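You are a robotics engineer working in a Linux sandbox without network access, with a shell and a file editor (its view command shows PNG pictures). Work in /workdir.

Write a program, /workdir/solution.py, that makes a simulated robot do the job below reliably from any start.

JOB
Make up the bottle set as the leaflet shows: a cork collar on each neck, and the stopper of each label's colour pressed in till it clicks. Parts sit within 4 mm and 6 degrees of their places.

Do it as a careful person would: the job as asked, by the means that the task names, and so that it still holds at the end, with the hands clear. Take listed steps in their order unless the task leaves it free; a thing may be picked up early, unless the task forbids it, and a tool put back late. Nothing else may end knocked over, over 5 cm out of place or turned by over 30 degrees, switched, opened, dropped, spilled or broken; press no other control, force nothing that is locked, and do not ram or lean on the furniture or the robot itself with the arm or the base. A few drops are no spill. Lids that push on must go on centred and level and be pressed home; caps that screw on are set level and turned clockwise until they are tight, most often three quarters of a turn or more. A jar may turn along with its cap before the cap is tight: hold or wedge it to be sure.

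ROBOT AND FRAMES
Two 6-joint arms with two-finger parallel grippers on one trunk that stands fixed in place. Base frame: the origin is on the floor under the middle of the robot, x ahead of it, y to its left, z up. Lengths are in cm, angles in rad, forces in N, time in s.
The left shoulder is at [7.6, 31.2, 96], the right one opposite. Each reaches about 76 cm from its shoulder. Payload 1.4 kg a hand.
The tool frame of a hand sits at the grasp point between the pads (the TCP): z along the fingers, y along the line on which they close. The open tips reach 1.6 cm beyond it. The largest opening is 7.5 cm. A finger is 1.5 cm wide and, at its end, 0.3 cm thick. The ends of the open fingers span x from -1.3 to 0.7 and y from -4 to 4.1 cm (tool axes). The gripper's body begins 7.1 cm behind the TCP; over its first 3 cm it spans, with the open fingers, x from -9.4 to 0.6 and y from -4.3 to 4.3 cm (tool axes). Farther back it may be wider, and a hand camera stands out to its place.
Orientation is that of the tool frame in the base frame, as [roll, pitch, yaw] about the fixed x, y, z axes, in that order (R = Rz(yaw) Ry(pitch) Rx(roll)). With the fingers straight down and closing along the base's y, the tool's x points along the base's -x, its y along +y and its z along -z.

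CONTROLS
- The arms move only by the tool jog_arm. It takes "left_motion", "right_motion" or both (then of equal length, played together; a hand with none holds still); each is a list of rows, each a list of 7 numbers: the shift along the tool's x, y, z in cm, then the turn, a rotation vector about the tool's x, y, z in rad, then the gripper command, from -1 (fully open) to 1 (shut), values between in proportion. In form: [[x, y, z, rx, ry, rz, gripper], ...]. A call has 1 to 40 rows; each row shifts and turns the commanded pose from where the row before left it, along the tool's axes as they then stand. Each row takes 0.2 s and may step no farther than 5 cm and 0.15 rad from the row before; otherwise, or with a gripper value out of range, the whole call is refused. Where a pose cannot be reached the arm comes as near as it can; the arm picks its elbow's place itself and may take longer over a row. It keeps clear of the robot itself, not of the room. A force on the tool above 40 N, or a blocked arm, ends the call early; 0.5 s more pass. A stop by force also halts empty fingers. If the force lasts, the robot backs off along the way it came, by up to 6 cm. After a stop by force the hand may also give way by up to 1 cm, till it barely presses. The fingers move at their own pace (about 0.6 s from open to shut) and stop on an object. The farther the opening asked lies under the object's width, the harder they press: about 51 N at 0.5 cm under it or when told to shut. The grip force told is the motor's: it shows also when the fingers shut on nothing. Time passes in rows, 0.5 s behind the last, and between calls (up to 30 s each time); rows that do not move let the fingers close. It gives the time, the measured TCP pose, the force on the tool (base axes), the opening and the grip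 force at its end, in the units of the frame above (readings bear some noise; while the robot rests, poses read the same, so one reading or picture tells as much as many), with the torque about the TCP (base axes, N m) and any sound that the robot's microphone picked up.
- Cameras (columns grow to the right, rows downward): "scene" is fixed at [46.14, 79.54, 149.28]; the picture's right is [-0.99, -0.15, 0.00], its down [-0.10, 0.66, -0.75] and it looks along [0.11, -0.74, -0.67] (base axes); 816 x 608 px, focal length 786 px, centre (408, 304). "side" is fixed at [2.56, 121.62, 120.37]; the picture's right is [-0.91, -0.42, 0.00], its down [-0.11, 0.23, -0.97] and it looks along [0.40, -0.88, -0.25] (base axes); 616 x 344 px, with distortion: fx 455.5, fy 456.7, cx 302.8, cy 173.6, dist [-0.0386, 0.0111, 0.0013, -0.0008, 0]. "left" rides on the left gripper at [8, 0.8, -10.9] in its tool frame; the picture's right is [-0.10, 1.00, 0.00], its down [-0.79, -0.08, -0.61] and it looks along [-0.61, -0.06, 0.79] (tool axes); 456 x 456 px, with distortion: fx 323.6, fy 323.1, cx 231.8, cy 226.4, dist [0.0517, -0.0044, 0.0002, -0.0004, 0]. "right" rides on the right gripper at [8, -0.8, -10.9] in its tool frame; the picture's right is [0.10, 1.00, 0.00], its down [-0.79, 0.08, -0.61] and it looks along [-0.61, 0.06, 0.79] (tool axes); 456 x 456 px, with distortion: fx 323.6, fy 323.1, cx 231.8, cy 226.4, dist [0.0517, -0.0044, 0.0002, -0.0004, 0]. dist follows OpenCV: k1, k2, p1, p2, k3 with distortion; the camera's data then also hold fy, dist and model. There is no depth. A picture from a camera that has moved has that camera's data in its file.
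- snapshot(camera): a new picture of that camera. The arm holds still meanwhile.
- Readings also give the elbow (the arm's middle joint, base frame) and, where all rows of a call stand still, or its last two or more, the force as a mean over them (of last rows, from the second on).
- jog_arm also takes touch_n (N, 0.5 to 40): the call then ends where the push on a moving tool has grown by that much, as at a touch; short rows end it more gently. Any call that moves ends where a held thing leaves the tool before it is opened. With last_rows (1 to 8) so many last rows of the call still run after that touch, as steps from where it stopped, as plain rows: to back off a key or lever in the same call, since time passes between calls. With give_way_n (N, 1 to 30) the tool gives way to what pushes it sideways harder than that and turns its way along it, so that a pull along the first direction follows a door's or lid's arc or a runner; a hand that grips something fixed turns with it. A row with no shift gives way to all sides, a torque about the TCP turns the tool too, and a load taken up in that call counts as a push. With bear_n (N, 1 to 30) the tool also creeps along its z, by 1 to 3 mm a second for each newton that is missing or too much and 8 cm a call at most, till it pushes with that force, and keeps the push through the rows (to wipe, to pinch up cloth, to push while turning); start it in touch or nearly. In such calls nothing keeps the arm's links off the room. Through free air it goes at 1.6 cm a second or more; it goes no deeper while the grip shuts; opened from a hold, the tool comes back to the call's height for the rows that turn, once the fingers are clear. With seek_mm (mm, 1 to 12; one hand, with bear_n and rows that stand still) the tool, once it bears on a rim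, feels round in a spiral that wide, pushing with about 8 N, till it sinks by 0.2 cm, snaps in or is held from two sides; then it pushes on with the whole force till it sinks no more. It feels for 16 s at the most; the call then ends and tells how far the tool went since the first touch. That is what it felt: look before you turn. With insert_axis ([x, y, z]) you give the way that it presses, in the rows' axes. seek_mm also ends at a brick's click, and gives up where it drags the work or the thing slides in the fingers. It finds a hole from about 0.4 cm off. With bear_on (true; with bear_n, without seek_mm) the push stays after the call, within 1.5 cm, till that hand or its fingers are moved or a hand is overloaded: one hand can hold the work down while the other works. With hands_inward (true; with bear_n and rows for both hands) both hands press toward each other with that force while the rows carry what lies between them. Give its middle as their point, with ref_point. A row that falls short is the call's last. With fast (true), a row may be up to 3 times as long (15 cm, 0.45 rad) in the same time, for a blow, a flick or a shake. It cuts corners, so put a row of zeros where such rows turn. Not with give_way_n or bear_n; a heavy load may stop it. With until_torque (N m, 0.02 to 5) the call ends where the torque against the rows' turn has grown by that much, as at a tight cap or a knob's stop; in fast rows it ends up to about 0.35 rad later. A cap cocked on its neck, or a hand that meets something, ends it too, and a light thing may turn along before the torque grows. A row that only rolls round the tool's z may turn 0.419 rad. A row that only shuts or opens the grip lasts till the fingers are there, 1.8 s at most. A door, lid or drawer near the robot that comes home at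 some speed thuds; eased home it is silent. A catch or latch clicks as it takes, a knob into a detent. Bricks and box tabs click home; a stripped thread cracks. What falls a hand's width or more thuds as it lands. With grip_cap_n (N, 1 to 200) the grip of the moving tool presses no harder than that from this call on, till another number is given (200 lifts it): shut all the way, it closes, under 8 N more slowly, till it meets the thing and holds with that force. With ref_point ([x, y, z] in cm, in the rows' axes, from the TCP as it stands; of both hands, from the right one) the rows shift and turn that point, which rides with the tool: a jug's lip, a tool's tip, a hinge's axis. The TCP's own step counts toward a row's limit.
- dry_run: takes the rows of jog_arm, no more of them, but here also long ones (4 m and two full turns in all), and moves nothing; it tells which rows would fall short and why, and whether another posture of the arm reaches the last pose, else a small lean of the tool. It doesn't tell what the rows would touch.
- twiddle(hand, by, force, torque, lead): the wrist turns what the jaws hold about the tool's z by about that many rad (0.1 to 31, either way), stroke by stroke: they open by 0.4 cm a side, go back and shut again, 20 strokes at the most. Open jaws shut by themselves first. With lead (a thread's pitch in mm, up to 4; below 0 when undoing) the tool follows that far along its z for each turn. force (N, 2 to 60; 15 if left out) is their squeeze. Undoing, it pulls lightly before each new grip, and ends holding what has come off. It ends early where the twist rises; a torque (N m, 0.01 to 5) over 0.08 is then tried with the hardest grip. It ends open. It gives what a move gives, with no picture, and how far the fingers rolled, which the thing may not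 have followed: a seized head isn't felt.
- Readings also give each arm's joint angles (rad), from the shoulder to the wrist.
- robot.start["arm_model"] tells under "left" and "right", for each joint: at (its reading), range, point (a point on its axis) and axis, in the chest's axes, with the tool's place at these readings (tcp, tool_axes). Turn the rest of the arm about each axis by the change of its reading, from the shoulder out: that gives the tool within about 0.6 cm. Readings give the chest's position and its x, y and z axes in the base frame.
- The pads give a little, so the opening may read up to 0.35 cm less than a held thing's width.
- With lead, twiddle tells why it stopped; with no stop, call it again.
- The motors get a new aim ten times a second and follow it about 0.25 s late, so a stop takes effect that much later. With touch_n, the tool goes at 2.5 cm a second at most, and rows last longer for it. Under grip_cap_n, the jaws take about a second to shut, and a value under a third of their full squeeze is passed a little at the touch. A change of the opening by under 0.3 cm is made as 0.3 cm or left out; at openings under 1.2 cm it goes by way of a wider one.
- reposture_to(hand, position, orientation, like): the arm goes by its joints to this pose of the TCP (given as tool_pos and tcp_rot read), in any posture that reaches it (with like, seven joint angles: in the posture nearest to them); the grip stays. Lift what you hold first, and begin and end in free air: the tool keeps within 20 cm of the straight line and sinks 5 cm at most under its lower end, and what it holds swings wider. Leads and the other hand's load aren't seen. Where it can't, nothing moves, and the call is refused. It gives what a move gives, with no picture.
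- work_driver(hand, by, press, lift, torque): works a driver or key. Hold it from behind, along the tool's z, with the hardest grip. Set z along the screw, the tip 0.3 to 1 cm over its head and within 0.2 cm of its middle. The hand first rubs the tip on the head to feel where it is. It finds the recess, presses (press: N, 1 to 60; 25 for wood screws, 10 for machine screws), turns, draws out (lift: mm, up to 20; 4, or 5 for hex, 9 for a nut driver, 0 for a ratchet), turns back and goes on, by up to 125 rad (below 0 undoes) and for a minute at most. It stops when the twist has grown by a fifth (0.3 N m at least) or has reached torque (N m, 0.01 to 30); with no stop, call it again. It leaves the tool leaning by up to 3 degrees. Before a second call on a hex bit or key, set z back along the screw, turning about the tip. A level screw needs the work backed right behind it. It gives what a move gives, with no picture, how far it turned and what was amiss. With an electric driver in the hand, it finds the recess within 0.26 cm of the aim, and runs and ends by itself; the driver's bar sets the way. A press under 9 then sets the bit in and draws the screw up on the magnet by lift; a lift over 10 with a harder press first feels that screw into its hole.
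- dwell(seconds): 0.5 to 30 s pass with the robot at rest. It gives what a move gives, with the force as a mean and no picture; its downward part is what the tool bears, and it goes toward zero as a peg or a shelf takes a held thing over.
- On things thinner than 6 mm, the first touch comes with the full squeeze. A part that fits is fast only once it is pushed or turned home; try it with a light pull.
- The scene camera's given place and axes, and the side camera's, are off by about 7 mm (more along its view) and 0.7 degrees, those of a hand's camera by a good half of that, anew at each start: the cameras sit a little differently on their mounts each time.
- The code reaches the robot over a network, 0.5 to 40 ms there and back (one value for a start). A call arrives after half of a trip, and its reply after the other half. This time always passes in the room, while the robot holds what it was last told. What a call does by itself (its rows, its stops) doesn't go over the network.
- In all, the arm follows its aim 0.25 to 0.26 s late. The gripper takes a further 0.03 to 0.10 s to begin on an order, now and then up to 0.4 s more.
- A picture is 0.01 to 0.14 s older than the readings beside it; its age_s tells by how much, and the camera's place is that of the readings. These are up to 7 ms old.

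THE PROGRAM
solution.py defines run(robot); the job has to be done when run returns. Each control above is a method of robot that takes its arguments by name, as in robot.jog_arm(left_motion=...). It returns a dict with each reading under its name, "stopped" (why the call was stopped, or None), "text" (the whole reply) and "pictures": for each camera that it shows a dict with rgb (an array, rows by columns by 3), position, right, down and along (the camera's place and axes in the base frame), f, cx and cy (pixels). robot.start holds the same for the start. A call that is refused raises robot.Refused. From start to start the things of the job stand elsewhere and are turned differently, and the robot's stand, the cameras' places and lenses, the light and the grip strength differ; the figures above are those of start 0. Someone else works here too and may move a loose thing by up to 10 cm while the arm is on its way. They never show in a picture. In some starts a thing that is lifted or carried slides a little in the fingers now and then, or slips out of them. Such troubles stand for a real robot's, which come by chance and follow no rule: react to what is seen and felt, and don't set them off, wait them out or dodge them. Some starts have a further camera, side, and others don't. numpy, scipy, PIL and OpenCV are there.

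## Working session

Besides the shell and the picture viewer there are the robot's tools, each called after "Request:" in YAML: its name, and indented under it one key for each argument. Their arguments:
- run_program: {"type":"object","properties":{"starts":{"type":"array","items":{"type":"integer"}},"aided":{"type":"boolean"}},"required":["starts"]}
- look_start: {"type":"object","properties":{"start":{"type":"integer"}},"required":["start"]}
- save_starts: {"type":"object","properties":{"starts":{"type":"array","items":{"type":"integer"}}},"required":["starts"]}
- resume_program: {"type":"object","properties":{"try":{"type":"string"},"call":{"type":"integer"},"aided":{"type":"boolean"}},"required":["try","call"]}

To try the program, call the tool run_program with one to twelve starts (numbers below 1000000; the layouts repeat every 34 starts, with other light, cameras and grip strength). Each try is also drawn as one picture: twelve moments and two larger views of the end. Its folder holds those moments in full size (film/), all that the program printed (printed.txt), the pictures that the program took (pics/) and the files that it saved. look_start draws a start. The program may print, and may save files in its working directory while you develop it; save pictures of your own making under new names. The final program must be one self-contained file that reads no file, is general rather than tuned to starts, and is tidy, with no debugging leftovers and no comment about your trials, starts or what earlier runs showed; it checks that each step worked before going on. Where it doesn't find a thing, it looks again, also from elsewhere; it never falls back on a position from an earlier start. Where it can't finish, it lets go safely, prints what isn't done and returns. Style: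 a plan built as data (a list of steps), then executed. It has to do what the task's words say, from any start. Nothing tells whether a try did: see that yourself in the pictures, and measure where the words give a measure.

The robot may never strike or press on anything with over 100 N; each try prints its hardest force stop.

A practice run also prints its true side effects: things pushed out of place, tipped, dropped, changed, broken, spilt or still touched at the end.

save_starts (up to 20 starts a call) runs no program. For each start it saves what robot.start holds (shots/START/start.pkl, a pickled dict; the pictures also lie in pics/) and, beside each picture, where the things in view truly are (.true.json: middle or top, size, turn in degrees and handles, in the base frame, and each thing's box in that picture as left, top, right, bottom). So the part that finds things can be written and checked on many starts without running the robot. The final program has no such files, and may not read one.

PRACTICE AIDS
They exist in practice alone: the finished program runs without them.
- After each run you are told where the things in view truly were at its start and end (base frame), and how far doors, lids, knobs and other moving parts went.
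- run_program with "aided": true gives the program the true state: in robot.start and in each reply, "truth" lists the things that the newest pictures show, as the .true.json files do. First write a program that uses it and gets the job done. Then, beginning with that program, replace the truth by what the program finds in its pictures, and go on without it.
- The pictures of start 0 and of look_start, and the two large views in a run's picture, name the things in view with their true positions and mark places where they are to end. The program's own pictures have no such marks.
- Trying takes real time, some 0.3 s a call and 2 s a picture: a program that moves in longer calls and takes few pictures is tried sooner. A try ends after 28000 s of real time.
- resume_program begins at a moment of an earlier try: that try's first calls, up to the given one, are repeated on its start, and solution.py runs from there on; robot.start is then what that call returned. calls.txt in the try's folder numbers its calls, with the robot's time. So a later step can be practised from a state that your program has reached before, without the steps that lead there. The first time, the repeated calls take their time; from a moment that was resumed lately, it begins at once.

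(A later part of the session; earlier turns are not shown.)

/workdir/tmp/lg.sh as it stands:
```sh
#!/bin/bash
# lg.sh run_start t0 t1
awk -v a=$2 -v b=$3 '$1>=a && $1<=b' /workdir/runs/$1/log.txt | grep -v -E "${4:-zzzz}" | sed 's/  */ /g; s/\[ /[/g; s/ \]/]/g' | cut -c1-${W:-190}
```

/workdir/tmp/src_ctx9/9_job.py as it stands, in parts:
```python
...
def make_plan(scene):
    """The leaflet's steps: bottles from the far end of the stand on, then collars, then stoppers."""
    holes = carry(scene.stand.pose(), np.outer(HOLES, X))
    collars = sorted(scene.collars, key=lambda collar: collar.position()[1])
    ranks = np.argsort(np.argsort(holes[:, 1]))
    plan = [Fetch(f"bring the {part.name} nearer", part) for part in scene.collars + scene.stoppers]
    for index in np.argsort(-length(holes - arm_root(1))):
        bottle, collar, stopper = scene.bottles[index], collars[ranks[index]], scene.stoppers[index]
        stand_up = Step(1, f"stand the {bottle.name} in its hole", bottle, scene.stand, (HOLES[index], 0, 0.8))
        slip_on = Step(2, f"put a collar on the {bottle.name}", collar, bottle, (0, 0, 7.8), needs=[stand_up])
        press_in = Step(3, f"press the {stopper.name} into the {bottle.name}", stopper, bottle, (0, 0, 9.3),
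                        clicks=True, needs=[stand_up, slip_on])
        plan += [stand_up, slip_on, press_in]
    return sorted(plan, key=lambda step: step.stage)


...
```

Request:
run_program:
  starts: [113,114,115,116,117,118,119,120,121,122,123,124]
  aided: true

```text
start 113: the program ran to its end; ended at 483 s after 380 calls; force stops 0; side effects: none; picture: runs/035_start113/film.png
truly, at the start (base frame, cm): bottle stand middle [43.7, 20.4, 75.5], turned -88.0 degrees; green trial bottle middle [32.2, 35.5, 79.6], turned -21.0 degrees; cork neck collar middle [32.1, 4.8, 74.6], turned -8.0 degrees; brown trial bottle middle [55.3, 34.4, 79.6], turned -48.0 degrees; cork neck collar middle [40.0, -10.9, 74.6], turned -157.0 degrees; blue trial bottle middle [38.3, 53.3, 79.6], turned -25.0 degrees; cork neck collar middle [28.8, -14.4, 74.6], turned -3.0 degrees; clear trial bottle middle [32.1, 20.9, 79.6], turned 133.0 degrees; cork neck collar middle [57.6, 13.6, 74.6], turned 34.0 degrees; red trial stopper middle [51.9, 5.8, 75.7], turned 178.0 degrees; black trial stopper middle [54.9, 20.6, 75.7], turned 150.0 degrees; white trial stopper middle [27.5, 28.2, 75.7], turned 171.0 degrees; yellow trial stopper middle [53.4, -13.7, 75.7], turned 103.0 degrees; stopper holder middle [40.0, -3.5, 75.2], turned -90.0 degrees
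truly, at the end (base frame, cm): bottle stand middle [43.7, 20.4, 75.5], turned -88.0 degrees; green trial bottle middle [43.3, 31.9, 80.4], turned -29.0 degrees; cork neck collar middle [43.5, 24.3, 83.2], turned 24.0 degrees; brown trial bottle middle [43.5, 24.2, 80.4], turned -47.0 degrees; cork neck collar middle [43.7, 16.7, 83.2], turned -116.0 degrees; blue trial bottle middle [43.7, 16.7, 80.4], turned -62.0 degrees; cork neck collar middle [44.0, 9.1, 83.2], turned 28.0 degrees; clear trial bottle middle [44.0, 9.1, 80.4], turned 125.0 degrees; cork neck collar middle [43.3, 32.0, 83.2], turned 87.0 degrees; red trial stopper middle [43.3, 31.9, 85.8], turned 169.0 degrees; black trial stopper middle [43.5, 24.2, 85.8], turned -168.0 degrees; white trial stopper middle [43.7, 16.7, 85.8], turned -137.0 degrees; yellow trial stopper middle [44.0, 9.1, 85.8], turned 124.0 degrees
end t=483 looks=80 cpu=66

start 114: the program ran to its end; ended at 663 s after 467 calls; force stops 0; side effects: none; picture: runs/035_start114/film.png
truly, at the start (base frame, cm): bottle stand middle [42.2, 12.0, 75.5], turned -11.0 degrees; green trial bottle middle [52.9, 28.1, 79.6], turned 78.0 degrees; cork neck collar middle [54.0, -29.1, 74.6], turned 11.0 degrees; brown trial bottle middle [29.2, 30.8, 79.6], turned 27.0 degrees; cork neck collar middle [30.1, -7.9, 74.6], turned 128.0 degrees; blue trial bottle middle [40.0, 50.6, 79.6], turned -120.0 degrees; cork neck collar middle [38.6, -41.4, 74.6], turned -124.0 degrees; clear trial bottle middle [59.4, 36.8, 79.6], turned 46.0 degrees; cork neck collar middle [44.9, -8.1, 74.6], turned -78.0 degrees; red trial stopper middle [33.9, -34.1, 75.7], turned 38.0 degrees; black trial stopper middle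 [47.1, -1.1, 75.7], turned 110.0 degrees; white trial stopper middle [54.2, -21.6, 75.7], turned 117.0 degrees; yellow trial stopper middle [42.7, -13.7, 75.4], turned 175.0 degrees; stopper holder middle [35.2, -19.3, 75.2], turned -85.0 degrees
truly, at the end (base frame, cm): bottle stand middle [42.2, 12.0, 75.5], turned -11.0 degrees; green trial bottle middle [31.0, 14.1, 80.4], turned 48.0 degrees; cork neck collar middle [45.9, 11.2, 83.2], turned 60.0 degrees; brown trial bottle middle [38.4, 12.7, 80.4], turned -53.0 degrees; cork neck collar middle [31.0, 14.1, 83.2], turned 159.0 degrees; blue trial bottle middle [45.9, 11.2, 80.4], turned -173.0 degrees; cork neck collar middle [53.6, 9.7, 83.2], turned -53.0 degrees; clear trial bottle middle [53.5, 9.8, 80.4], turned 12.0 degrees; cork neck collar middle [38.4, 12.6, 83.2], turned -29.0 degrees; red trial stopper middle [31.0, 14.1, 85.8], turned 127.0 degrees; black trial stopper middle [38.4, 12.7, 85.8], turned 119.0 degrees; white trial stopper middle [45.9, 11.2, 85.8], turned 156.0 degrees; yellow trial stopper middle [53.5, 9.8, 85.8], turned 102.0 degrees; stopper holder middle [35.2, -19.3, 75.2], turned -85.0 degrees
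420 the yellow stopper is not where it was
end t=663 looks=91 cpu=106

start 115: the program ran to its end; ended at 537 s after 407 calls; force stops 0; side effects: none; picture: runs/035_start115/film.png
truly, at the start (base frame, cm): bottle stand middle [46.8, 1.9, 75.5], turned 2.0 degrees; green trial bottle middle [40.1, 39.4, 79.6], turned 102.0 degrees; cork neck collar middle [38.9, -27.6, 74.6], turned 175.0 degrees; brown trial bottle middle [38.5, 21.1, 79.6], turned -111.0 degrees; cork neck collar middle [31.6, -11.7, 74.6], turned -176.0 degrees; blue trial bottle middle [49.4, 25.3, 79.6], turned -70.0 degrees; cork neck collar middle [54.1, -40.5, 74.6], turned -22.0 degrees; clear trial bottle middle [47.5, 33.2, 79.6], turned -118.0 degrees; cork neck collar middle [63.6, -22.2, 74.6], turned -180.0 degrees; red trial stopper middle [30.3, -6.2, 75.7], turned -86.0 degrees; black trial stopper middle [43.8, -33.7, 75.7], turned -164.0 degrees; white trial stopper middle [41.5, -45.0, 75.7], turned 101.0 degrees; yellow trial stopper middle [54.9, -11.0, 75.7], turned -161.0 degrees; stopper holder middle [45.0, -18.5, 75.2], turned -90.0 degrees
truly, at the end (base frame, cm): bottle stand middle [46.8, 1.9, 75.5], turned 2.0 degrees; green trial bottle middle [35.4, 1.5, 80.4], turned 61.0 degrees; cork neck collar middle [42.9, 1.7, 83.2], turned -154.0 degrees; brown trial bottle middle [42.9, 1.7, 80.4], turned -122.0 degrees; cork neck collar middle [58.2, 2.5, 83.2], turned -154.0 degrees; blue trial bottle middle [50.5, 2.0, 80.4], turned -90.0 degrees; cork neck collar middle [35.3, 1.4, 83.2], turned 40.0 degrees; clear trial bottle middle [58.2, 2.4, 80.4], turned -143.0 degrees; cork neck collar middle [50.6, 2.1, 83.2], turned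 -158.0 degrees; red trial stopper middle [35.4, 1.5, 85.8], turned -54.0 degrees; black trial stopper middle [42.9, 1.7, 85.8], turned -121.0 degrees; white trial stopper middle [50.5, 2.0, 85.8], turned 164.0 degrees; yellow trial stopper middle [58.2, 2.4, 85.8], turned -149.0 degrees; stopper holder middle [45.0, -18.5, 75.2], turned -90.0 degrees
end t=537 looks=82 cpu=67

start 116: the program ran to its end; ended at 1105 s after 760 calls; force stops 0; side effects: none; picture: runs/035_start116/film.png
truly, at the start (base frame, cm): bottle stand middle [39.9, 9.4, 75.5], turned 107.0 degrees; green trial bottle middle [24.8, 26.9, 79.6], turned -171.0 degrees; cork neck collar middle [56.7, 2.3, 74.6], turned 18.0 degrees; brown trial bottle middle [34.7, 48.9, 79.6], turned -174.0 degrees; cork neck collar middle [43.1, -36.6, 74.6], turned 139.0 degrees; blue trial bottle middle [55.4, 19.2, 79.6], turned 150.0 degrees; cork neck collar middle [27.3, -4.3, 74.6], turned -61.0 degrees; clear trial bottle middle [37.4, 42.0, 79.6], turned 136.0 degrees; cork neck collar middle [69.0, -14.4, 74.6], turned 78.0 degrees; red trial stopper middle [36.5, -35.4, 75.7], turned 82.0 degrees; black trial stopper middle [63.9, -24.4, 75.7], turned 50.0 degrees; white trial stopper middle [40.8, -23.0, 75.7], turned 0.0 degrees; yellow trial stopper middle [27.3, 4.0, 75.7], turned -55.0 degrees; stopper holder middle [40.0, -13.5, 75.2], turned -90.0 degrees; leaflet middle [75.3, 15.9, 87.3], turned -96.0 degrees
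truly, at the end (base frame, cm): bottle stand middle [39.9, 9.4, 75.5], turned 107.0 degrees; green trial bottle middle [43.2, -1.6, 80.4], turned 133.0 degrees; cork neck collar middle [36.4, 20.4, 83.2], turned 46.0 degrees; brown trial bottle middle [41.0, 5.8, 80.4], turned 56.0 degrees; cork neck collar middle [43.3, -1.5, 83.2], turned 63.0 degrees; blue trial bottle middle [38.8, 13.1, 80.4], turned 107.0 degrees; cork neck collar middle [38.8, 13.0, 83.2], turned -13.0 degrees; clear trial bottle middle [36.5, 20.3, 80.4], turned 134.0 degrees; cork neck collar middle [41.0, 5.8, 83.2], turned -175.0 degrees; red trial stopper middle [43.2, -1.6, 85.8], turned 129.0 degrees; black trial stopper middle [41.0, 5.8, 85.8], turned 96.0 degrees; white trial stopper middle [38.8, 13.1, 85.8], turned 47.0 degrees; yellow trial stopper middle [36.5, 20.3, 85.8], turned 1.0 degrees; stopper holder middle [40.0, -13.5, 75.2], turned -90.0 degrees
242 the fingers did not close on the cork collar
274 the fingers did not close on the cork collar
317 the fingers did not close on the cork collar
357 the fingers did not close on the cork collar
392 the fingers did not close on the cork collar
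436 the fingers did not close on the cork collar
580 the cork collar has turned in the fingers
687 the cork collar does not find its way in
778 the holder is not where it was
865 no hand has a way for the cork collar
end t=1105 looks=150 cpu=245

start 117: the program ran to its end; ended at 623 s after 444 calls; force stops 0; side effects: none; picture: runs/035_start117/film.png
truly, at the start (base frame, cm): bottle stand middle [43.6, 20.8, 75.5], turned 168.0 degrees; green trial bottle middle [43.7, 44.2, 79.6], turned 13.0 degrees; cork neck collar middle [40.1, -33.4, 74.6], turned -60.0 degrees; brown trial bottle middle [31.3, 38.8, 79.6], turned -36.0 degrees; cork neck collar middle [37.9, -22.3, 74.6], turned 101.0 degrees; blue trial bottle middle [62.8, 35.0, 79.6], turned -141.0 degrees; cork neck collar middle [52.3, -2.4, 74.6], turned 115.0 degrees; clear trial bottle middle [42.8, 53.3, 79.6], turned -82.0 degrees; cork neck collar middle [60.7, -28.0, 74.6], turned 38.0 degrees; red trial stopper middle [33.9, 1.5, 75.7], turned 18.0 degrees; black trial stopper middle [59.8, -35.0, 75.7], turned 113.0 degrees; white trial stopper middle [39.2, -5.2, 75.7], turned -72.0 degrees; yellow trial stopper middle [60.5, -11.4, 75.7], turned -84.0 degrees; stopper holder middle [40.0, -13.5, 75.2], turned -90.0 degrees; leaflet middle [74.7, 8.6, 87.3], turned -89.0 degrees
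truly, at the end (base frame, cm): bottle stand middle [43.6, 20.8, 75.5], turned 168.0 degrees; green trial bottle middle [54.7, 18.5, 80.4], turned -21.0 degrees; cork neck collar middle [54.8, 18.5, 83.2], turned 59.0 degrees; brown trial bottle middle [47.3, 20.0, 80.4], turned -78.0 degrees; cork neck collar middle [39.9, 21.6, 83.2], turned 150.0 degrees; blue trial bottle middle [39.8, 21.7, 80.4], turned -153.0 degrees; cork neck collar middle [32.6, 23.2, 83.2], turned 133.0 degrees; clear trial bottle middle [32.5, 23.3, 80.4], turned -125.0 degrees; cork neck collar middle [47.4, 20.1, 83.2], turned 96.0 degrees; red trial stopper middle [54.7, 18.5, 85.8], turned 46.0 degrees; black trial stopper middle [47.3, 20.0, 85.8], turned 171.0 degrees; white trial stopper middle [39.8, 21.7, 85.8], turned -43.0 degrees; yellow trial stopper middle [32.5, 23.3, 85.8], turned -36.0 degrees; stopper holder middle [40.0, -13.5, 75.2], turned -90.0 degrees
end t=622 looks=90 cpu=107

start 118: the program ran to its end; ended at 567 s after 436 calls; force stops 0; side effects: none; picture: runs/035_start118/film.png
truly, at the start (base frame, cm): bottle stand middle [42.0, 21.9, 75.5], turned -94.0 degrees; green trial bottle middle [53.0, 18.1, 79.6], turned 155.0 degrees; cork neck collar middle [30.3, 6.2, 74.6], turned -113.0 degrees; brown trial bottle middle [51.1, 33.6, 79.6], turned 22.0 degrees; cork neck collar middle [52.1, -14.8, 74.6], turned 171.0 degrees; blue trial bottle middle [38.4, 54.0, 79.6], turned 107.0 degrees; cork neck collar middle [54.9, -31.9, 74.6], turned -104.0 degrees; clear trial bottle middle [30.4, 22.0, 79.6], turned -111.0 degrees; cork neck collar middle [62.6, -22.1, 74.6], turned -106.0 degrees; red trial stopper middle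 [56.7, -1.6, 75.7], turned 18.0 degrees; black trial stopper middle [52.0, 5.2, 75.7], turned -26.0 degrees; white trial stopper middle [29.0, -14.4, 75.7], turned -118.0 degrees; yellow trial stopper middle [37.2, -16.2, 75.7], turned 139.0 degrees; stopper holder middle [40.0, -3.5, 75.2], turned -90.0 degrees; leaflet middle [72.2, 11.5, 87.3], turned -84.0 degrees
truly, at the end (base frame, cm): bottle stand middle [42.0, 21.9, 75.5], turned -94.0 degrees; green trial bottle middle [42.7, 33.3, 80.4], turned 172.0 degrees; cork neck collar middle [42.7, 33.4, 83.2], turned -56.0 degrees; brown trial bottle middle [42.2, 25.6, 80.4], turned 17.0 degrees; cork neck collar middle [42.2, 25.6, 83.2], turned -153.0 degrees; blue trial bottle middle [41.7, 18.1, 80.4], turned 73.0 degrees; cork neck collar middle [41.2, 10.4, 83.2], turned -58.0 degrees; clear trial bottle middle [41.3, 10.4, 80.4], turned -104.0 degrees; cork neck collar middle [41.7, 18.1, 83.2], turned -59.0 degrees; red trial stopper middle [42.7, 33.3, 85.8], turned 45.0 degrees; black trial stopper middle [42.2, 25.6, 85.8], turned -40.0 degrees; white trial stopper middle [41.7, 18.1, 85.8], turned -83.0 degrees; yellow trial stopper middle [41.3, 10.4, 85.8], turned 174.0 degrees
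end t=567 looks=83 cpu=63

start 119: the program ran to its end; ended at 729 s after 529 calls; force stops 0; side effects: none; picture: runs/035_start119/film.png
truly, at the start (base frame, cm): bottle stand middle [61.0, 24.4, 75.5], turned 78.0 degrees; green trial bottle middle [39.3, 29.2, 79.6], turned 33.0 degrees; cork neck collar middle [50.7, -13.4, 74.6], turned 84.0 degrees; brown trial bottle middle [42.7, 43.2, 79.6], turned 101.0 degrees; cork neck collar middle [62.8, -27.9, 74.6], turned 17.0 degrees; blue trial bottle middle [53.0, 46.9, 79.6], turned -63.0 degrees; cork neck collar middle [37.3, -27.0, 74.6], turned 130.0 degrees; clear trial bottle middle [48.1, 24.6, 79.6], turned -59.0 degrees; cork neck collar middle [38.2, 6.0, 74.6], turned 166.0 degrees; red trial stopper middle [69.4, -3.9, 75.7], turned 126.0 degrees; black trial stopper middle [38.0, -13.4, 75.7], turned -161.0 degrees; white trial stopper middle [39.0, 18.9, 75.7], turned 89.0 degrees; yellow trial stopper middle [47.6, 12.4, 75.7], turned 139.0 degrees
truly, at the end (base frame, cm): bottle stand middle [60.8, 24.4, 75.5], turned 79.0 degrees; green trial bottle middle [58.5, 13.1, 80.4], turned 11.0 degrees; cork neck collar middle [61.4, 28.1, 83.2], turned 133.0 degrees; brown trial bottle middle [60.2, 20.6, 80.4], turned 70.0 degrees; cork neck collar middle [58.6, 13.2, 83.2], turned 66.0 degrees; blue trial bottle middle [61.5, 28.2, 80.4], turned -35.0 degrees; cork neck collar middle [60.2, 20.7, 83.2], turned 179.0 degrees; clear trial bottle middle [63.0, 35.5, 80.4], turned -41.0 degrees; cork neck collar middle [63.1, 35.6, 83.2], turned -146.0 degrees; red trial stopper middle [58.5, 13.1, 85.8], turned 135.0 degrees; black trial stopper middle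 [60.2, 20.6, 85.8], turned -113.0 degrees; white trial stopper middle [61.5, 28.2, 85.8], turned 107.0 degrees; yellow trial stopper middle [63.0, 35.5, 85.8], turned 160.0 degrees
444 the cork collar does not find its way in
end t=729 looks=102 cpu=81

start 120: the program ran to its end; ended at 550 s after 417 calls; force stops 0; side effects: none; picture: runs/035_start120/film.png
truly, at the start (base frame, cm): bottle stand middle [35.9, 13.7, 75.5], turned -95.0 degrees; green trial bottle middle [28.9, 38.8, 79.6], turned 38.0 degrees; cork neck collar middle [52.6, -25.3, 74.6], turned 111.0 degrees; brown trial bottle middle [48.4, 16.6, 79.6], turned -125.0 degrees; cork neck collar middle [25.2, -4.8, 74.6], turned 177.0 degrees; blue trial bottle middle [36.9, 40.3, 79.6], turned -174.0 degrees; cork neck collar middle [40.1, -22.3, 74.6], turned -83.0 degrees; clear trial bottle middle [21.3, 32.0, 79.6], turned 148.0 degrees; cork neck collar middle [34.3, -29.4, 74.6], turned 70.0 degrees; red trial stopper middle [49.1, -3.6, 75.7], turned -21.0 degrees; black trial stopper middle [26.9, -21.4, 75.7], turned 0.0 degrees; white trial stopper middle [23.1, -40.6, 75.7], turned -168.0 degrees; yellow trial stopper middle [46.2, -20.5, 75.7], turned -13.0 degrees; stopper holder middle [30.0, -13.5, 75.2], turned -90.0 degrees; leaflet middle [64.9, 4.1, 87.3], turned -96.0 degrees
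truly, at the end (base frame, cm): bottle stand middle [35.9, 13.7, 75.5], turned -95.0 degrees; green trial bottle middle [36.8, 25.0, 80.4], turned -18.0 degrees; cork neck collar middle [35.5, 9.9, 83.2], turned 166.0 degrees; brown trial bottle middle [36.2, 17.5, 80.4], turned -112.0 degrees; cork neck collar middle [36.9, 25.1, 83.2], turned -117.0 degrees; blue trial bottle middle [35.4, 9.9, 80.4], turned 160.0 degrees; cork neck collar middle [36.1, 17.4, 83.2], turned -39.0 degrees; clear trial bottle middle [34.8, 2.3, 80.4], turned -159.0 degrees; cork neck collar middle [34.7, 2.4, 83.2], turned 115.0 degrees; red trial stopper middle [36.8, 25.0, 85.8], turned 24.0 degrees; black trial stopper middle [36.2, 17.5, 85.8], turned 55.0 degrees; white trial stopper middle [35.4, 9.9, 85.8], turned 27.0 degrees; yellow trial stopper middle [34.8, 2.3, 85.8], turned 22.0 degrees; stopper holder middle [30.0, -13.5, 75.2], turned -90.0 degrees
end t=550 looks=86 cpu=69

start 121: the program ran to its end; ended at 588 s after 425 calls; force stops 0; side effects: none; picture: runs/035_start121/film.png
truly, at the start (base frame, cm): bottle stand middle [48.9, 5.3, 75.5], turned -89.0 degrees; green trial bottle middle [60.1, 2.3, 79.6], turned -86.0 degrees; cork neck collar middle [47.1, -29.7, 74.6], turned 145.0 degrees; brown trial bottle middle [62.4, 12.2, 79.6], turned 176.0 degrees; cork neck collar middle [30.4, -37.0, 74.6], turned 2.0 degrees; blue trial bottle middle [39.5, 39.9, 79.6], turned -57.0 degrees; cork neck collar middle [41.1, -42.2, 74.6], turned 149.0 degrees; clear trial bottle middle [38.4, 22.9, 79.6], turned 111.0 degrees; cork neck collar middle [67.4, -22.6, 74.6], turned 179.0 degrees; red trial stopper middle [58.9,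 -5.2, 75.7], turned 73.0 degrees; black trial stopper middle [35.0, 8.9, 75.7], turned 101.0 degrees; white trial stopper middle [31.6, -11.8, 75.7], turned 179.0 degrees; yellow trial stopper middle [37.1, 2.4, 75.7], turned 97.0 degrees; stopper holder middle [45.0, -18.5, 75.2], turned -90.0 degrees
truly, at the end (base frame, cm): bottle stand middle [48.9, 5.3, 75.5], turned -89.0 degrees; green trial bottle middle [48.9, 16.7, 80.4], turned -47.0 degrees; cork neck collar middle [48.9, 9.2, 83.2], turned -175.0 degrees; brown trial bottle middle [48.8, 9.2, 80.4], turned 166.0 degrees; cork neck collar middle [48.9, 1.5, 83.2], turned 92.0 degrees; blue trial bottle middle [48.9, 1.6, 80.4], turned -135.0 degrees; cork neck collar middle [48.9, -6.0, 83.2], turned -161.0 degrees; clear trial bottle middle [49.0, -6.1, 80.4], turned 81.0 degrees; cork neck collar middle [49.0, 16.7, 83.2], turned -139.0 degrees; red trial stopper middle [48.9, 16.7, 85.8], turned 57.0 degrees; black trial stopper middle [48.8, 9.2, 85.8], turned 119.0 degrees; white trial stopper middle [48.9, 1.6, 85.8], turned -149.0 degrees; yellow trial stopper middle [49.0, -6.1, 85.8], turned 77.0 degrees; stopper holder middle [45.0, -18.5, 75.2], turned -90.0 degrees
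461 the black stopper is not where it was
end t=588 looks=84 cpu=72

start 122: the program ran to its end; ended at 594 s after 448 calls; force stops 0; side effects: none; picture: runs/035_start122/film.png
truly, at the start (base frame, cm): bottle stand middle [54.2, 13.4, 75.5], turned 118.0 degrees; green trial bottle middle [31.8, 24.8, 79.6], turned 101.0 degrees; cork neck collar middle [33.9, -22.2, 74.6], turned 158.0 degrees; brown trial bottle middle [63.5, 35.0, 79.6], turned 126.0 degrees; cork neck collar middle [31.9, -30.8, 74.6], turned -173.0 degrees; blue trial bottle middle [39.5, 24.8, 79.6], turned 85.0 degrees; cork neck collar middle [55.5, -17.7, 74.6], turned -21.0 degrees; clear trial bottle middle [57.3, 46.9, 79.6], turned -5.0 degrees; cork neck collar middle [54.1, -30.8, 74.6], turned 25.0 degrees; red trial stopper middle [31.8, 1.6, 75.7], turned 2.0 degrees; black trial stopper middle [41.2, -16.4, 75.7], turned 74.0 degrees; white trial stopper middle [48.9, -19.9, 75.7], turned 137.0 degrees; yellow trial stopper middle [35.6, 12.5, 75.7], turned -73.0 degrees; stopper holder middle [45.0, -8.5, 75.2], turned -90.0 degrees
truly, at the end (base frame, cm): bottle stand middle [54.3, 13.3, 75.5], turned 118.0 degrees; green trial bottle middle [59.8, 3.3, 80.4], turned 139.0 degrees; cork neck collar middle [52.6, 16.6, 83.2], turned -153.0 degrees; brown trial bottle middle [56.2, 10.0, 80.4], turned 92.0 degrees; cork neck collar middle [56.2, 9.9, 83.2], turned -135.0 degrees; blue trial bottle middle [52.6, 16.7, 80.4], turned 64.0 degrees; cork neck collar middle [48.8, 23.3, 83.2], turned 47.0 degrees; clear trial bottle middle [48.8, 23.4, 80.4], turned -56.0 degrees; cork neck collar middle [59.8, 3.3, 83.2], turned 53.0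 degrees; red trial stopper middle [59.8, 3.3, 85.8], turned 41.0 degrees; black trial stopper middle [56.2, 10.0, 85.8], turned 103.0 degrees; white trial stopper middle [52.6, 16.7, 85.8], turned 175.0 degrees; yellow trial stopper middle [48.8, 23.4, 85.8], turned -55.0 degrees; stopper holder middle [45.0, -8.5, 75.2], turned -90.0 degrees
end t=594 looks=90 cpu=74

start 123: the program ran to its end; ended at 650 s after 470 calls; force stops 0; side effects: none; picture: runs/035_start123/film.png
truly, at the start (base frame, cm): bottle stand middle [50.6, 10.8, 75.5], turned -177.0 degrees; green trial bottle middle [44.8, 32.7, 79.6], turned -138.0 degrees; cork neck collar middle [40.0, -7.7, 74.6], turned 48.0 degrees; brown trial bottle middle [62.3, 22.5, 79.6], turned -70.0 degrees; cork neck collar middle [53.1, -43.0, 74.6], turned 158.0 degrees; blue trial bottle middle [55.6, -9.0, 79.6], turned 45.0 degrees; cork neck collar middle [64.9, -6.0, 74.6], turned -105.0 degrees; clear trial bottle middle [36.0, 26.9, 79.6], turned -56.0 degrees; cork neck collar middle [50.4, -35.5, 74.6], turned 17.0 degrees; red trial stopper middle [47.5, -16.1, 75.7], turned -94.0 degrees; black trial stopper middle [39.6, -15.2, 75.7], turned 36.0 degrees; white trial stopper middle [37.9, -37.7, 75.7], turned 26.0 degrees; yellow trial stopper middle [55.1, -0.5, 75.7], turned 62.0 degrees; stopper holder middle [50.0, -28.5, 75.2], turned -90.0 degrees
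truly, at the end (base frame, cm): bottle stand middle [50.6, 10.8, 75.5], turned -177.0 degrees; green trial bottle middle [62.0, 11.4, 80.4], turned -153.0 degrees; cork neck collar middle [54.4, 11.0, 83.2], turned 81.0 degrees; brown trial bottle middle [54.3, 11.0, 80.4], turned -77.0 degrees; cork neck collar middle [39.2, 10.2, 83.2], turned -129.0 degrees; blue trial bottle middle [46.9, 10.6, 80.4], turned 65.0 degrees; cork neck collar middle [62.1, 11.3, 83.2], turned -87.0 degrees; clear trial bottle middle [39.2, 10.1, 80.4], turned -74.0 degrees; cork neck collar middle [47.0, 10.6, 83.2], turned 130.0 degrees; red trial stopper middle [62.0, 11.4, 85.8], turned -60.0 degrees; black trial stopper middle [54.3, 11.0, 85.8], turned 66.0 degrees; white trial stopper middle [46.9, 10.6, 85.8], turned 79.0 degrees; yellow trial stopper middle [39.2, 10.1, 85.8], turned 55.0 degrees; stopper holder middle [50.0, -28.5, 75.2], turned -90.0 degrees
220 the cork collar is not to be seen
end t=650 looks=92 cpu=92

start 124: the program ran to its end; ended at 685 s after 467 calls; force stops 0; side effects: none; picture: runs/035_start124/film.png
truly, at the start (base frame, cm): bottle stand middle [35.7, 9.8, 75.5], turned 18.0 degrees; green trial bottle middle [47.0, 26.3, 79.6], turned -12.0 degrees; cork neck collar middle [47.6, -9.8, 74.6], turned -50.0 degrees; brown trial bottle middle [44.5, 41.9, 79.6], turned 1.0 degrees; cork neck collar middle [39.4, -7.3, 74.6], turned 9.0 degrees; blue trial bottle middle [31.6, 27.5, 79.6], turned -148.0 degrees; cork neck collar middle [40.6, -26.7, 74.6], turned 9.0 degrees; clear trial bottle middle [35.8, 38.3, 79.6], turned 1.0 degrees; cork neck collar middle [28.7, -30.7, 74.6], turned 5.0 degrees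; red trial stopper middle [35.1, -37.8, 75.7], turned -127.0 degrees; black trial stopper middle [49.3, -16.3, 75.4], turned -125.0 degrees; white trial stopper middle [28.7, -10.5, 75.7], turned 148.0 degrees; yellow trial stopper middle [47.7, -35.4, 75.7], turned -172.0 degrees; stopper holder middle [35.0, -18.5, 75.2], turned -90.0 degrees
truly, at the end (base frame, cm): bottle stand middle [35.7, 9.8, 75.5], turned 18.0 degrees; green trial bottle middle [24.8, 6.1, 80.4], turned -17.0 degrees; cork neck collar middle [39.2, 11.0, 83.2], turned -22.0 degrees; brown trial bottle middle [32.0, 8.6, 80.4], turned -91.0 degrees; cork neck collar middle [46.5, 13.4, 83.2], turned 38.0 degrees; blue trial bottle middle [39.2, 11.0, 80.4], turned -132.0 degrees; cork neck collar middle [32.0, 8.6, 83.2], turned 67.0 degrees; clear trial bottle middle [46.5, 13.3, 80.4], turned -31.0 degrees; cork neck collar middle [24.8, 6.2, 83.2], turned 123.0 degrees; red trial stopper middle [24.8, 6.1, 85.8], turned -48.0 degrees; black trial stopper middle [32.0, 8.6, 85.8], turned -100.0 degrees; white trial stopper middle [39.2, 11.0, 85.8], turned 176.0 degrees; yellow trial stopper middle [46.5, 13.3, 85.8], turned -113.0 degrees; stopper holder middle [35.0, -18.5, 75.2], turned -90.0 degrees
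end t=685 looks=97 cpu=139
```

```bash
cd /workdir; W=260 tmp/lg.sh 035_start116 222 600 ' hold |miss |line_up|sink|lean_to' | sed -E 's/ (holder|stand|greenB|brownB|blueB|clearB|redS|blackS|whiteS|yellowS):[0-9.]+//g; s/ c-q \[[^]]*\]//; s/put a collar on the//' | grep -v -E "arg (7.5|6.3|5\.[0-9]*) w" | cut -c1-175 | head -70
```

```text
 222.2 look 33 left C0:0.88 C1:0.73 C2:0.92 C3:0.74 
 231.8 VISIT  green bottle right take pitch 15 cost 0.0 drop 0.0 open 6.3 ahead 0.0 lean 0 at [42.31 -37.07 74.] q [-0.21 0.59 1.94 0.36 1.55 -0.03] cpu 49
 234.7 look 34 right C1:0.71 C3:0.68 
 237.3 glide err [-0.05 0.08 -0.02] 0.1deg F [0.3 -0.8 2.6]
 237.3 DOUBT -1 [-0.2 0.58 1.94 0.38 1.55 -0.02]
 237.3 look 35 right C3:0.71 
 238.9 glide err [0. 0.17 -0.05] 0.2deg F [-0.2 -0.5 2.1]
 240.4 set_opening off F [-2.1 -0.4 4.] arg 0 w 0.0
 242.4 PRINT  green bottle: the fingers did not close on the cork collar
 243.5 set_opening off F [2.5 0.6 1.7] arg 6.4 w 6.4
 246.9 glide err [-0.16 -0.09 0.04] 0.3deg F [0.2 0.5 -3.1]
 249.6 look 36 right C3:0.55 
 249.6 VISIT  green bottle right take pitch 15 cost 0.0 drop 0.0 open 6.3 ahead 0.0 lean 0 at [42.58 -36.91 74.] q [-0.2 0.58 1.95 0.37 1.56 -0.01] cpu 59
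 261.9 look 37 right C1:0.74 C3:0.71 
 267.1 glide err [0.14 0.2 -0.01] 0.2deg F [0.2 -0.7 2.9]
 267.1 DOUBT -1 [-0.19 0.57 1.95 0.38 1.56 -0.01]
 267.1 look 38 right! C3:0.74 
 270.8 glide err [0.22 0.18 0.05] 0.3deg F [0. 0.4 2.9]
 272.3 set_opening off F [-2. 0.4 2.8] arg 0 w 0.0
 273.9 PRINT  green bottle: the fingers did not close on the cork collar
 275.0 set_opening off F [1.1 0.3 1.4] arg 6.4 w 6.4
 278.4 glide err [-0.18 -0.22 -0.14] 0.4deg F [-0.2 1. -3.5]
 281.1 look 39 right C3:0.28 NEW C3[41.99 -37.22 74.65]
 290.5 look 40 scene C0:0.89 C1:0.84 
 296.1 look 41 left C3:0.83 
 304.6 VISIT  green bottle right take pitch 15 cost 0.0 drop 0.0 open 6.3 ahead 0.0 lean 0 at [42.01 -37.23 74.] q [-0.21 0.57 1.97 0.37 1.65 0.31] cpu 75
 307.5 look 42 right C3:0.73 
 310.1 glide err [0.16 0.1 0.13] 0.3deg F [1.8 0.7 2.8]
 310.1 DOUBT -1 [-0.21 0.56 1.97 0.37 1.64 0.31]
 310.1 look 43 right! C3:0.75 
 314.1 glide err [0.05 -0.14 0.16] 0.3deg F [-0.3 1.4 3.3]
 315.7 set_opening off F [0.1 0.5 1.4] arg 0 w 0.0
 317.2 PRINT  green bottle: the fingers did not close on the cork collar
 318.3 set_opening off F [2.2 1.8 1.7] arg 6.4 w 6.4
 321.8 glide err [-0.24 0.13 -0.27] 0.7deg F [-0.3 -1.1 -3.5]
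 324.4 look 44 right C3:0.18 NEW C3[41.24 -37.5 74.65]
 330.3 look 45 scene C0:0.89 C1:0.84 
 336.1 look 46 left C3:0.77 
 344.6 VISIT  green bottle right take pitch 15 cost 0.0 drop 0.0 open 6.3 ahead 0.0 lean 0 at [41.24 -37.52 74.] q [-0.22 0.55 2.02 0.34 1.64 0.3] cpu 86
 347.5 look 47 right C3:0.72 
 350.1 glide err [-0.05 0.07 -0.06] 0.1deg F [0.4 0.9 1.9]
 350.1 DOUBT -1 [-0.22 0.54 2.02 0.34 1.63 0.3]
 350.1 look 48 right C3:0.77 
 354.1 glide err [-0.09 0.01 -0.06] 0.1deg F [-1.7 0.9 2.5]
 355.6 set_opening off F [0.7 0.9 2.5] arg 0 w 0.0
 357.2 PRINT  green bottle: the fingers did not close on the cork collar
 358.3 set_opening off F [2.3 0.4 2.9] arg 6.4 w 6.4
 361.8 glide err [-0.15 -0.08 -0.34] 0.3deg F [0.2 -0.9 -4.5]
 364.6 look 49 right C3:0.03 NEW C3[44.66 -41.64 74.65]
 367.5 look 50 scene C0:0.90 C1:0.84 
 373.2 look 51 left C3:0.69 
 381.7 VISIT  green bottle right take pitch 15 cost 0.0 drop 0.0 open 6.3 ahead 0.0 lean 0 at [44.67 -41.65 74.] q [-0.3 0.67 1.8 0.42 1.57 0.05] cpu 94
 384.8 look 52 right C3:0.79 
 387.3 glide err [-0.1 0.02 0.1] 0.2deg F [0.3 -1.5 1.9]
 387.3 look 53 right C3:0.68 
 388.6 glide err [0.1 0. 0.14] 0.5deg F [-1.5 -0.6 2.5]
 390.1 set_opening off F [-1.3 0. 4.] arg 0 w 0.0
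 392.1 PRINT  green bottle: the fingers did not close on the cork collar
 393.2 set_opening off F [2.8 0.5 2.8] arg 6.4 w 6.4
 396.6 glide err [0.04 0.21 -0.08] 0.2deg F [-0.2 -0.1 -3.7]
 399.3 look 54 right C1:0.67 C3:0.23 NEW C3[45.4 -41.09 74.65]
 407.1 look 55 scene C0:0.90 C1:0.84 
 412.8 look 56 left C3:0.73 
 421.0 VISIT  green bottle right take pitch 15 cost 0.0 drop 0.0 open 6.3 ahead 0.0 lean 0 at [45.4 -41.09 74.] q [-0.29 0.69 1.77 0.43 1.58 0.07] cpu 103
 424.1 look 57 right C3:0.79 
 426.6 glide err [0.03 0.08 0.04] 0.2deg F [-0.8 0.5 1.8]
 426.6 look 58 right C3:0.64 
 427.9 glide err [0.03 0.02 0.1] 0.3deg F [1. 0.7 2.]
 429.6 set_opening off F [0. 0.4 3.1] arg 0 w 0.0
 435.6 PRINT  green bottle: the fingers did not close on the cork collar
```

```bash
cd /workdir; ls; wc -l src/*; ls runs 2>/dev/null | tail -5
```

```text
__pycache__
build.sh
exp
pics
runs
shots
solution.py
src
start0
tmp
   149 src/1_geometry.py
   191 src/2_shapes.py
   154 src/3_belief.py
   268 src/4_tracking.py
   163 src/5_finding.py
   248 src/6_arm.py
   251 src/7_planning.py
   190 src/8_scene.py
   481 src/9_job.py
  2095 total
035_start120
035_start121
035_start122
035_start123
035_start124
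```

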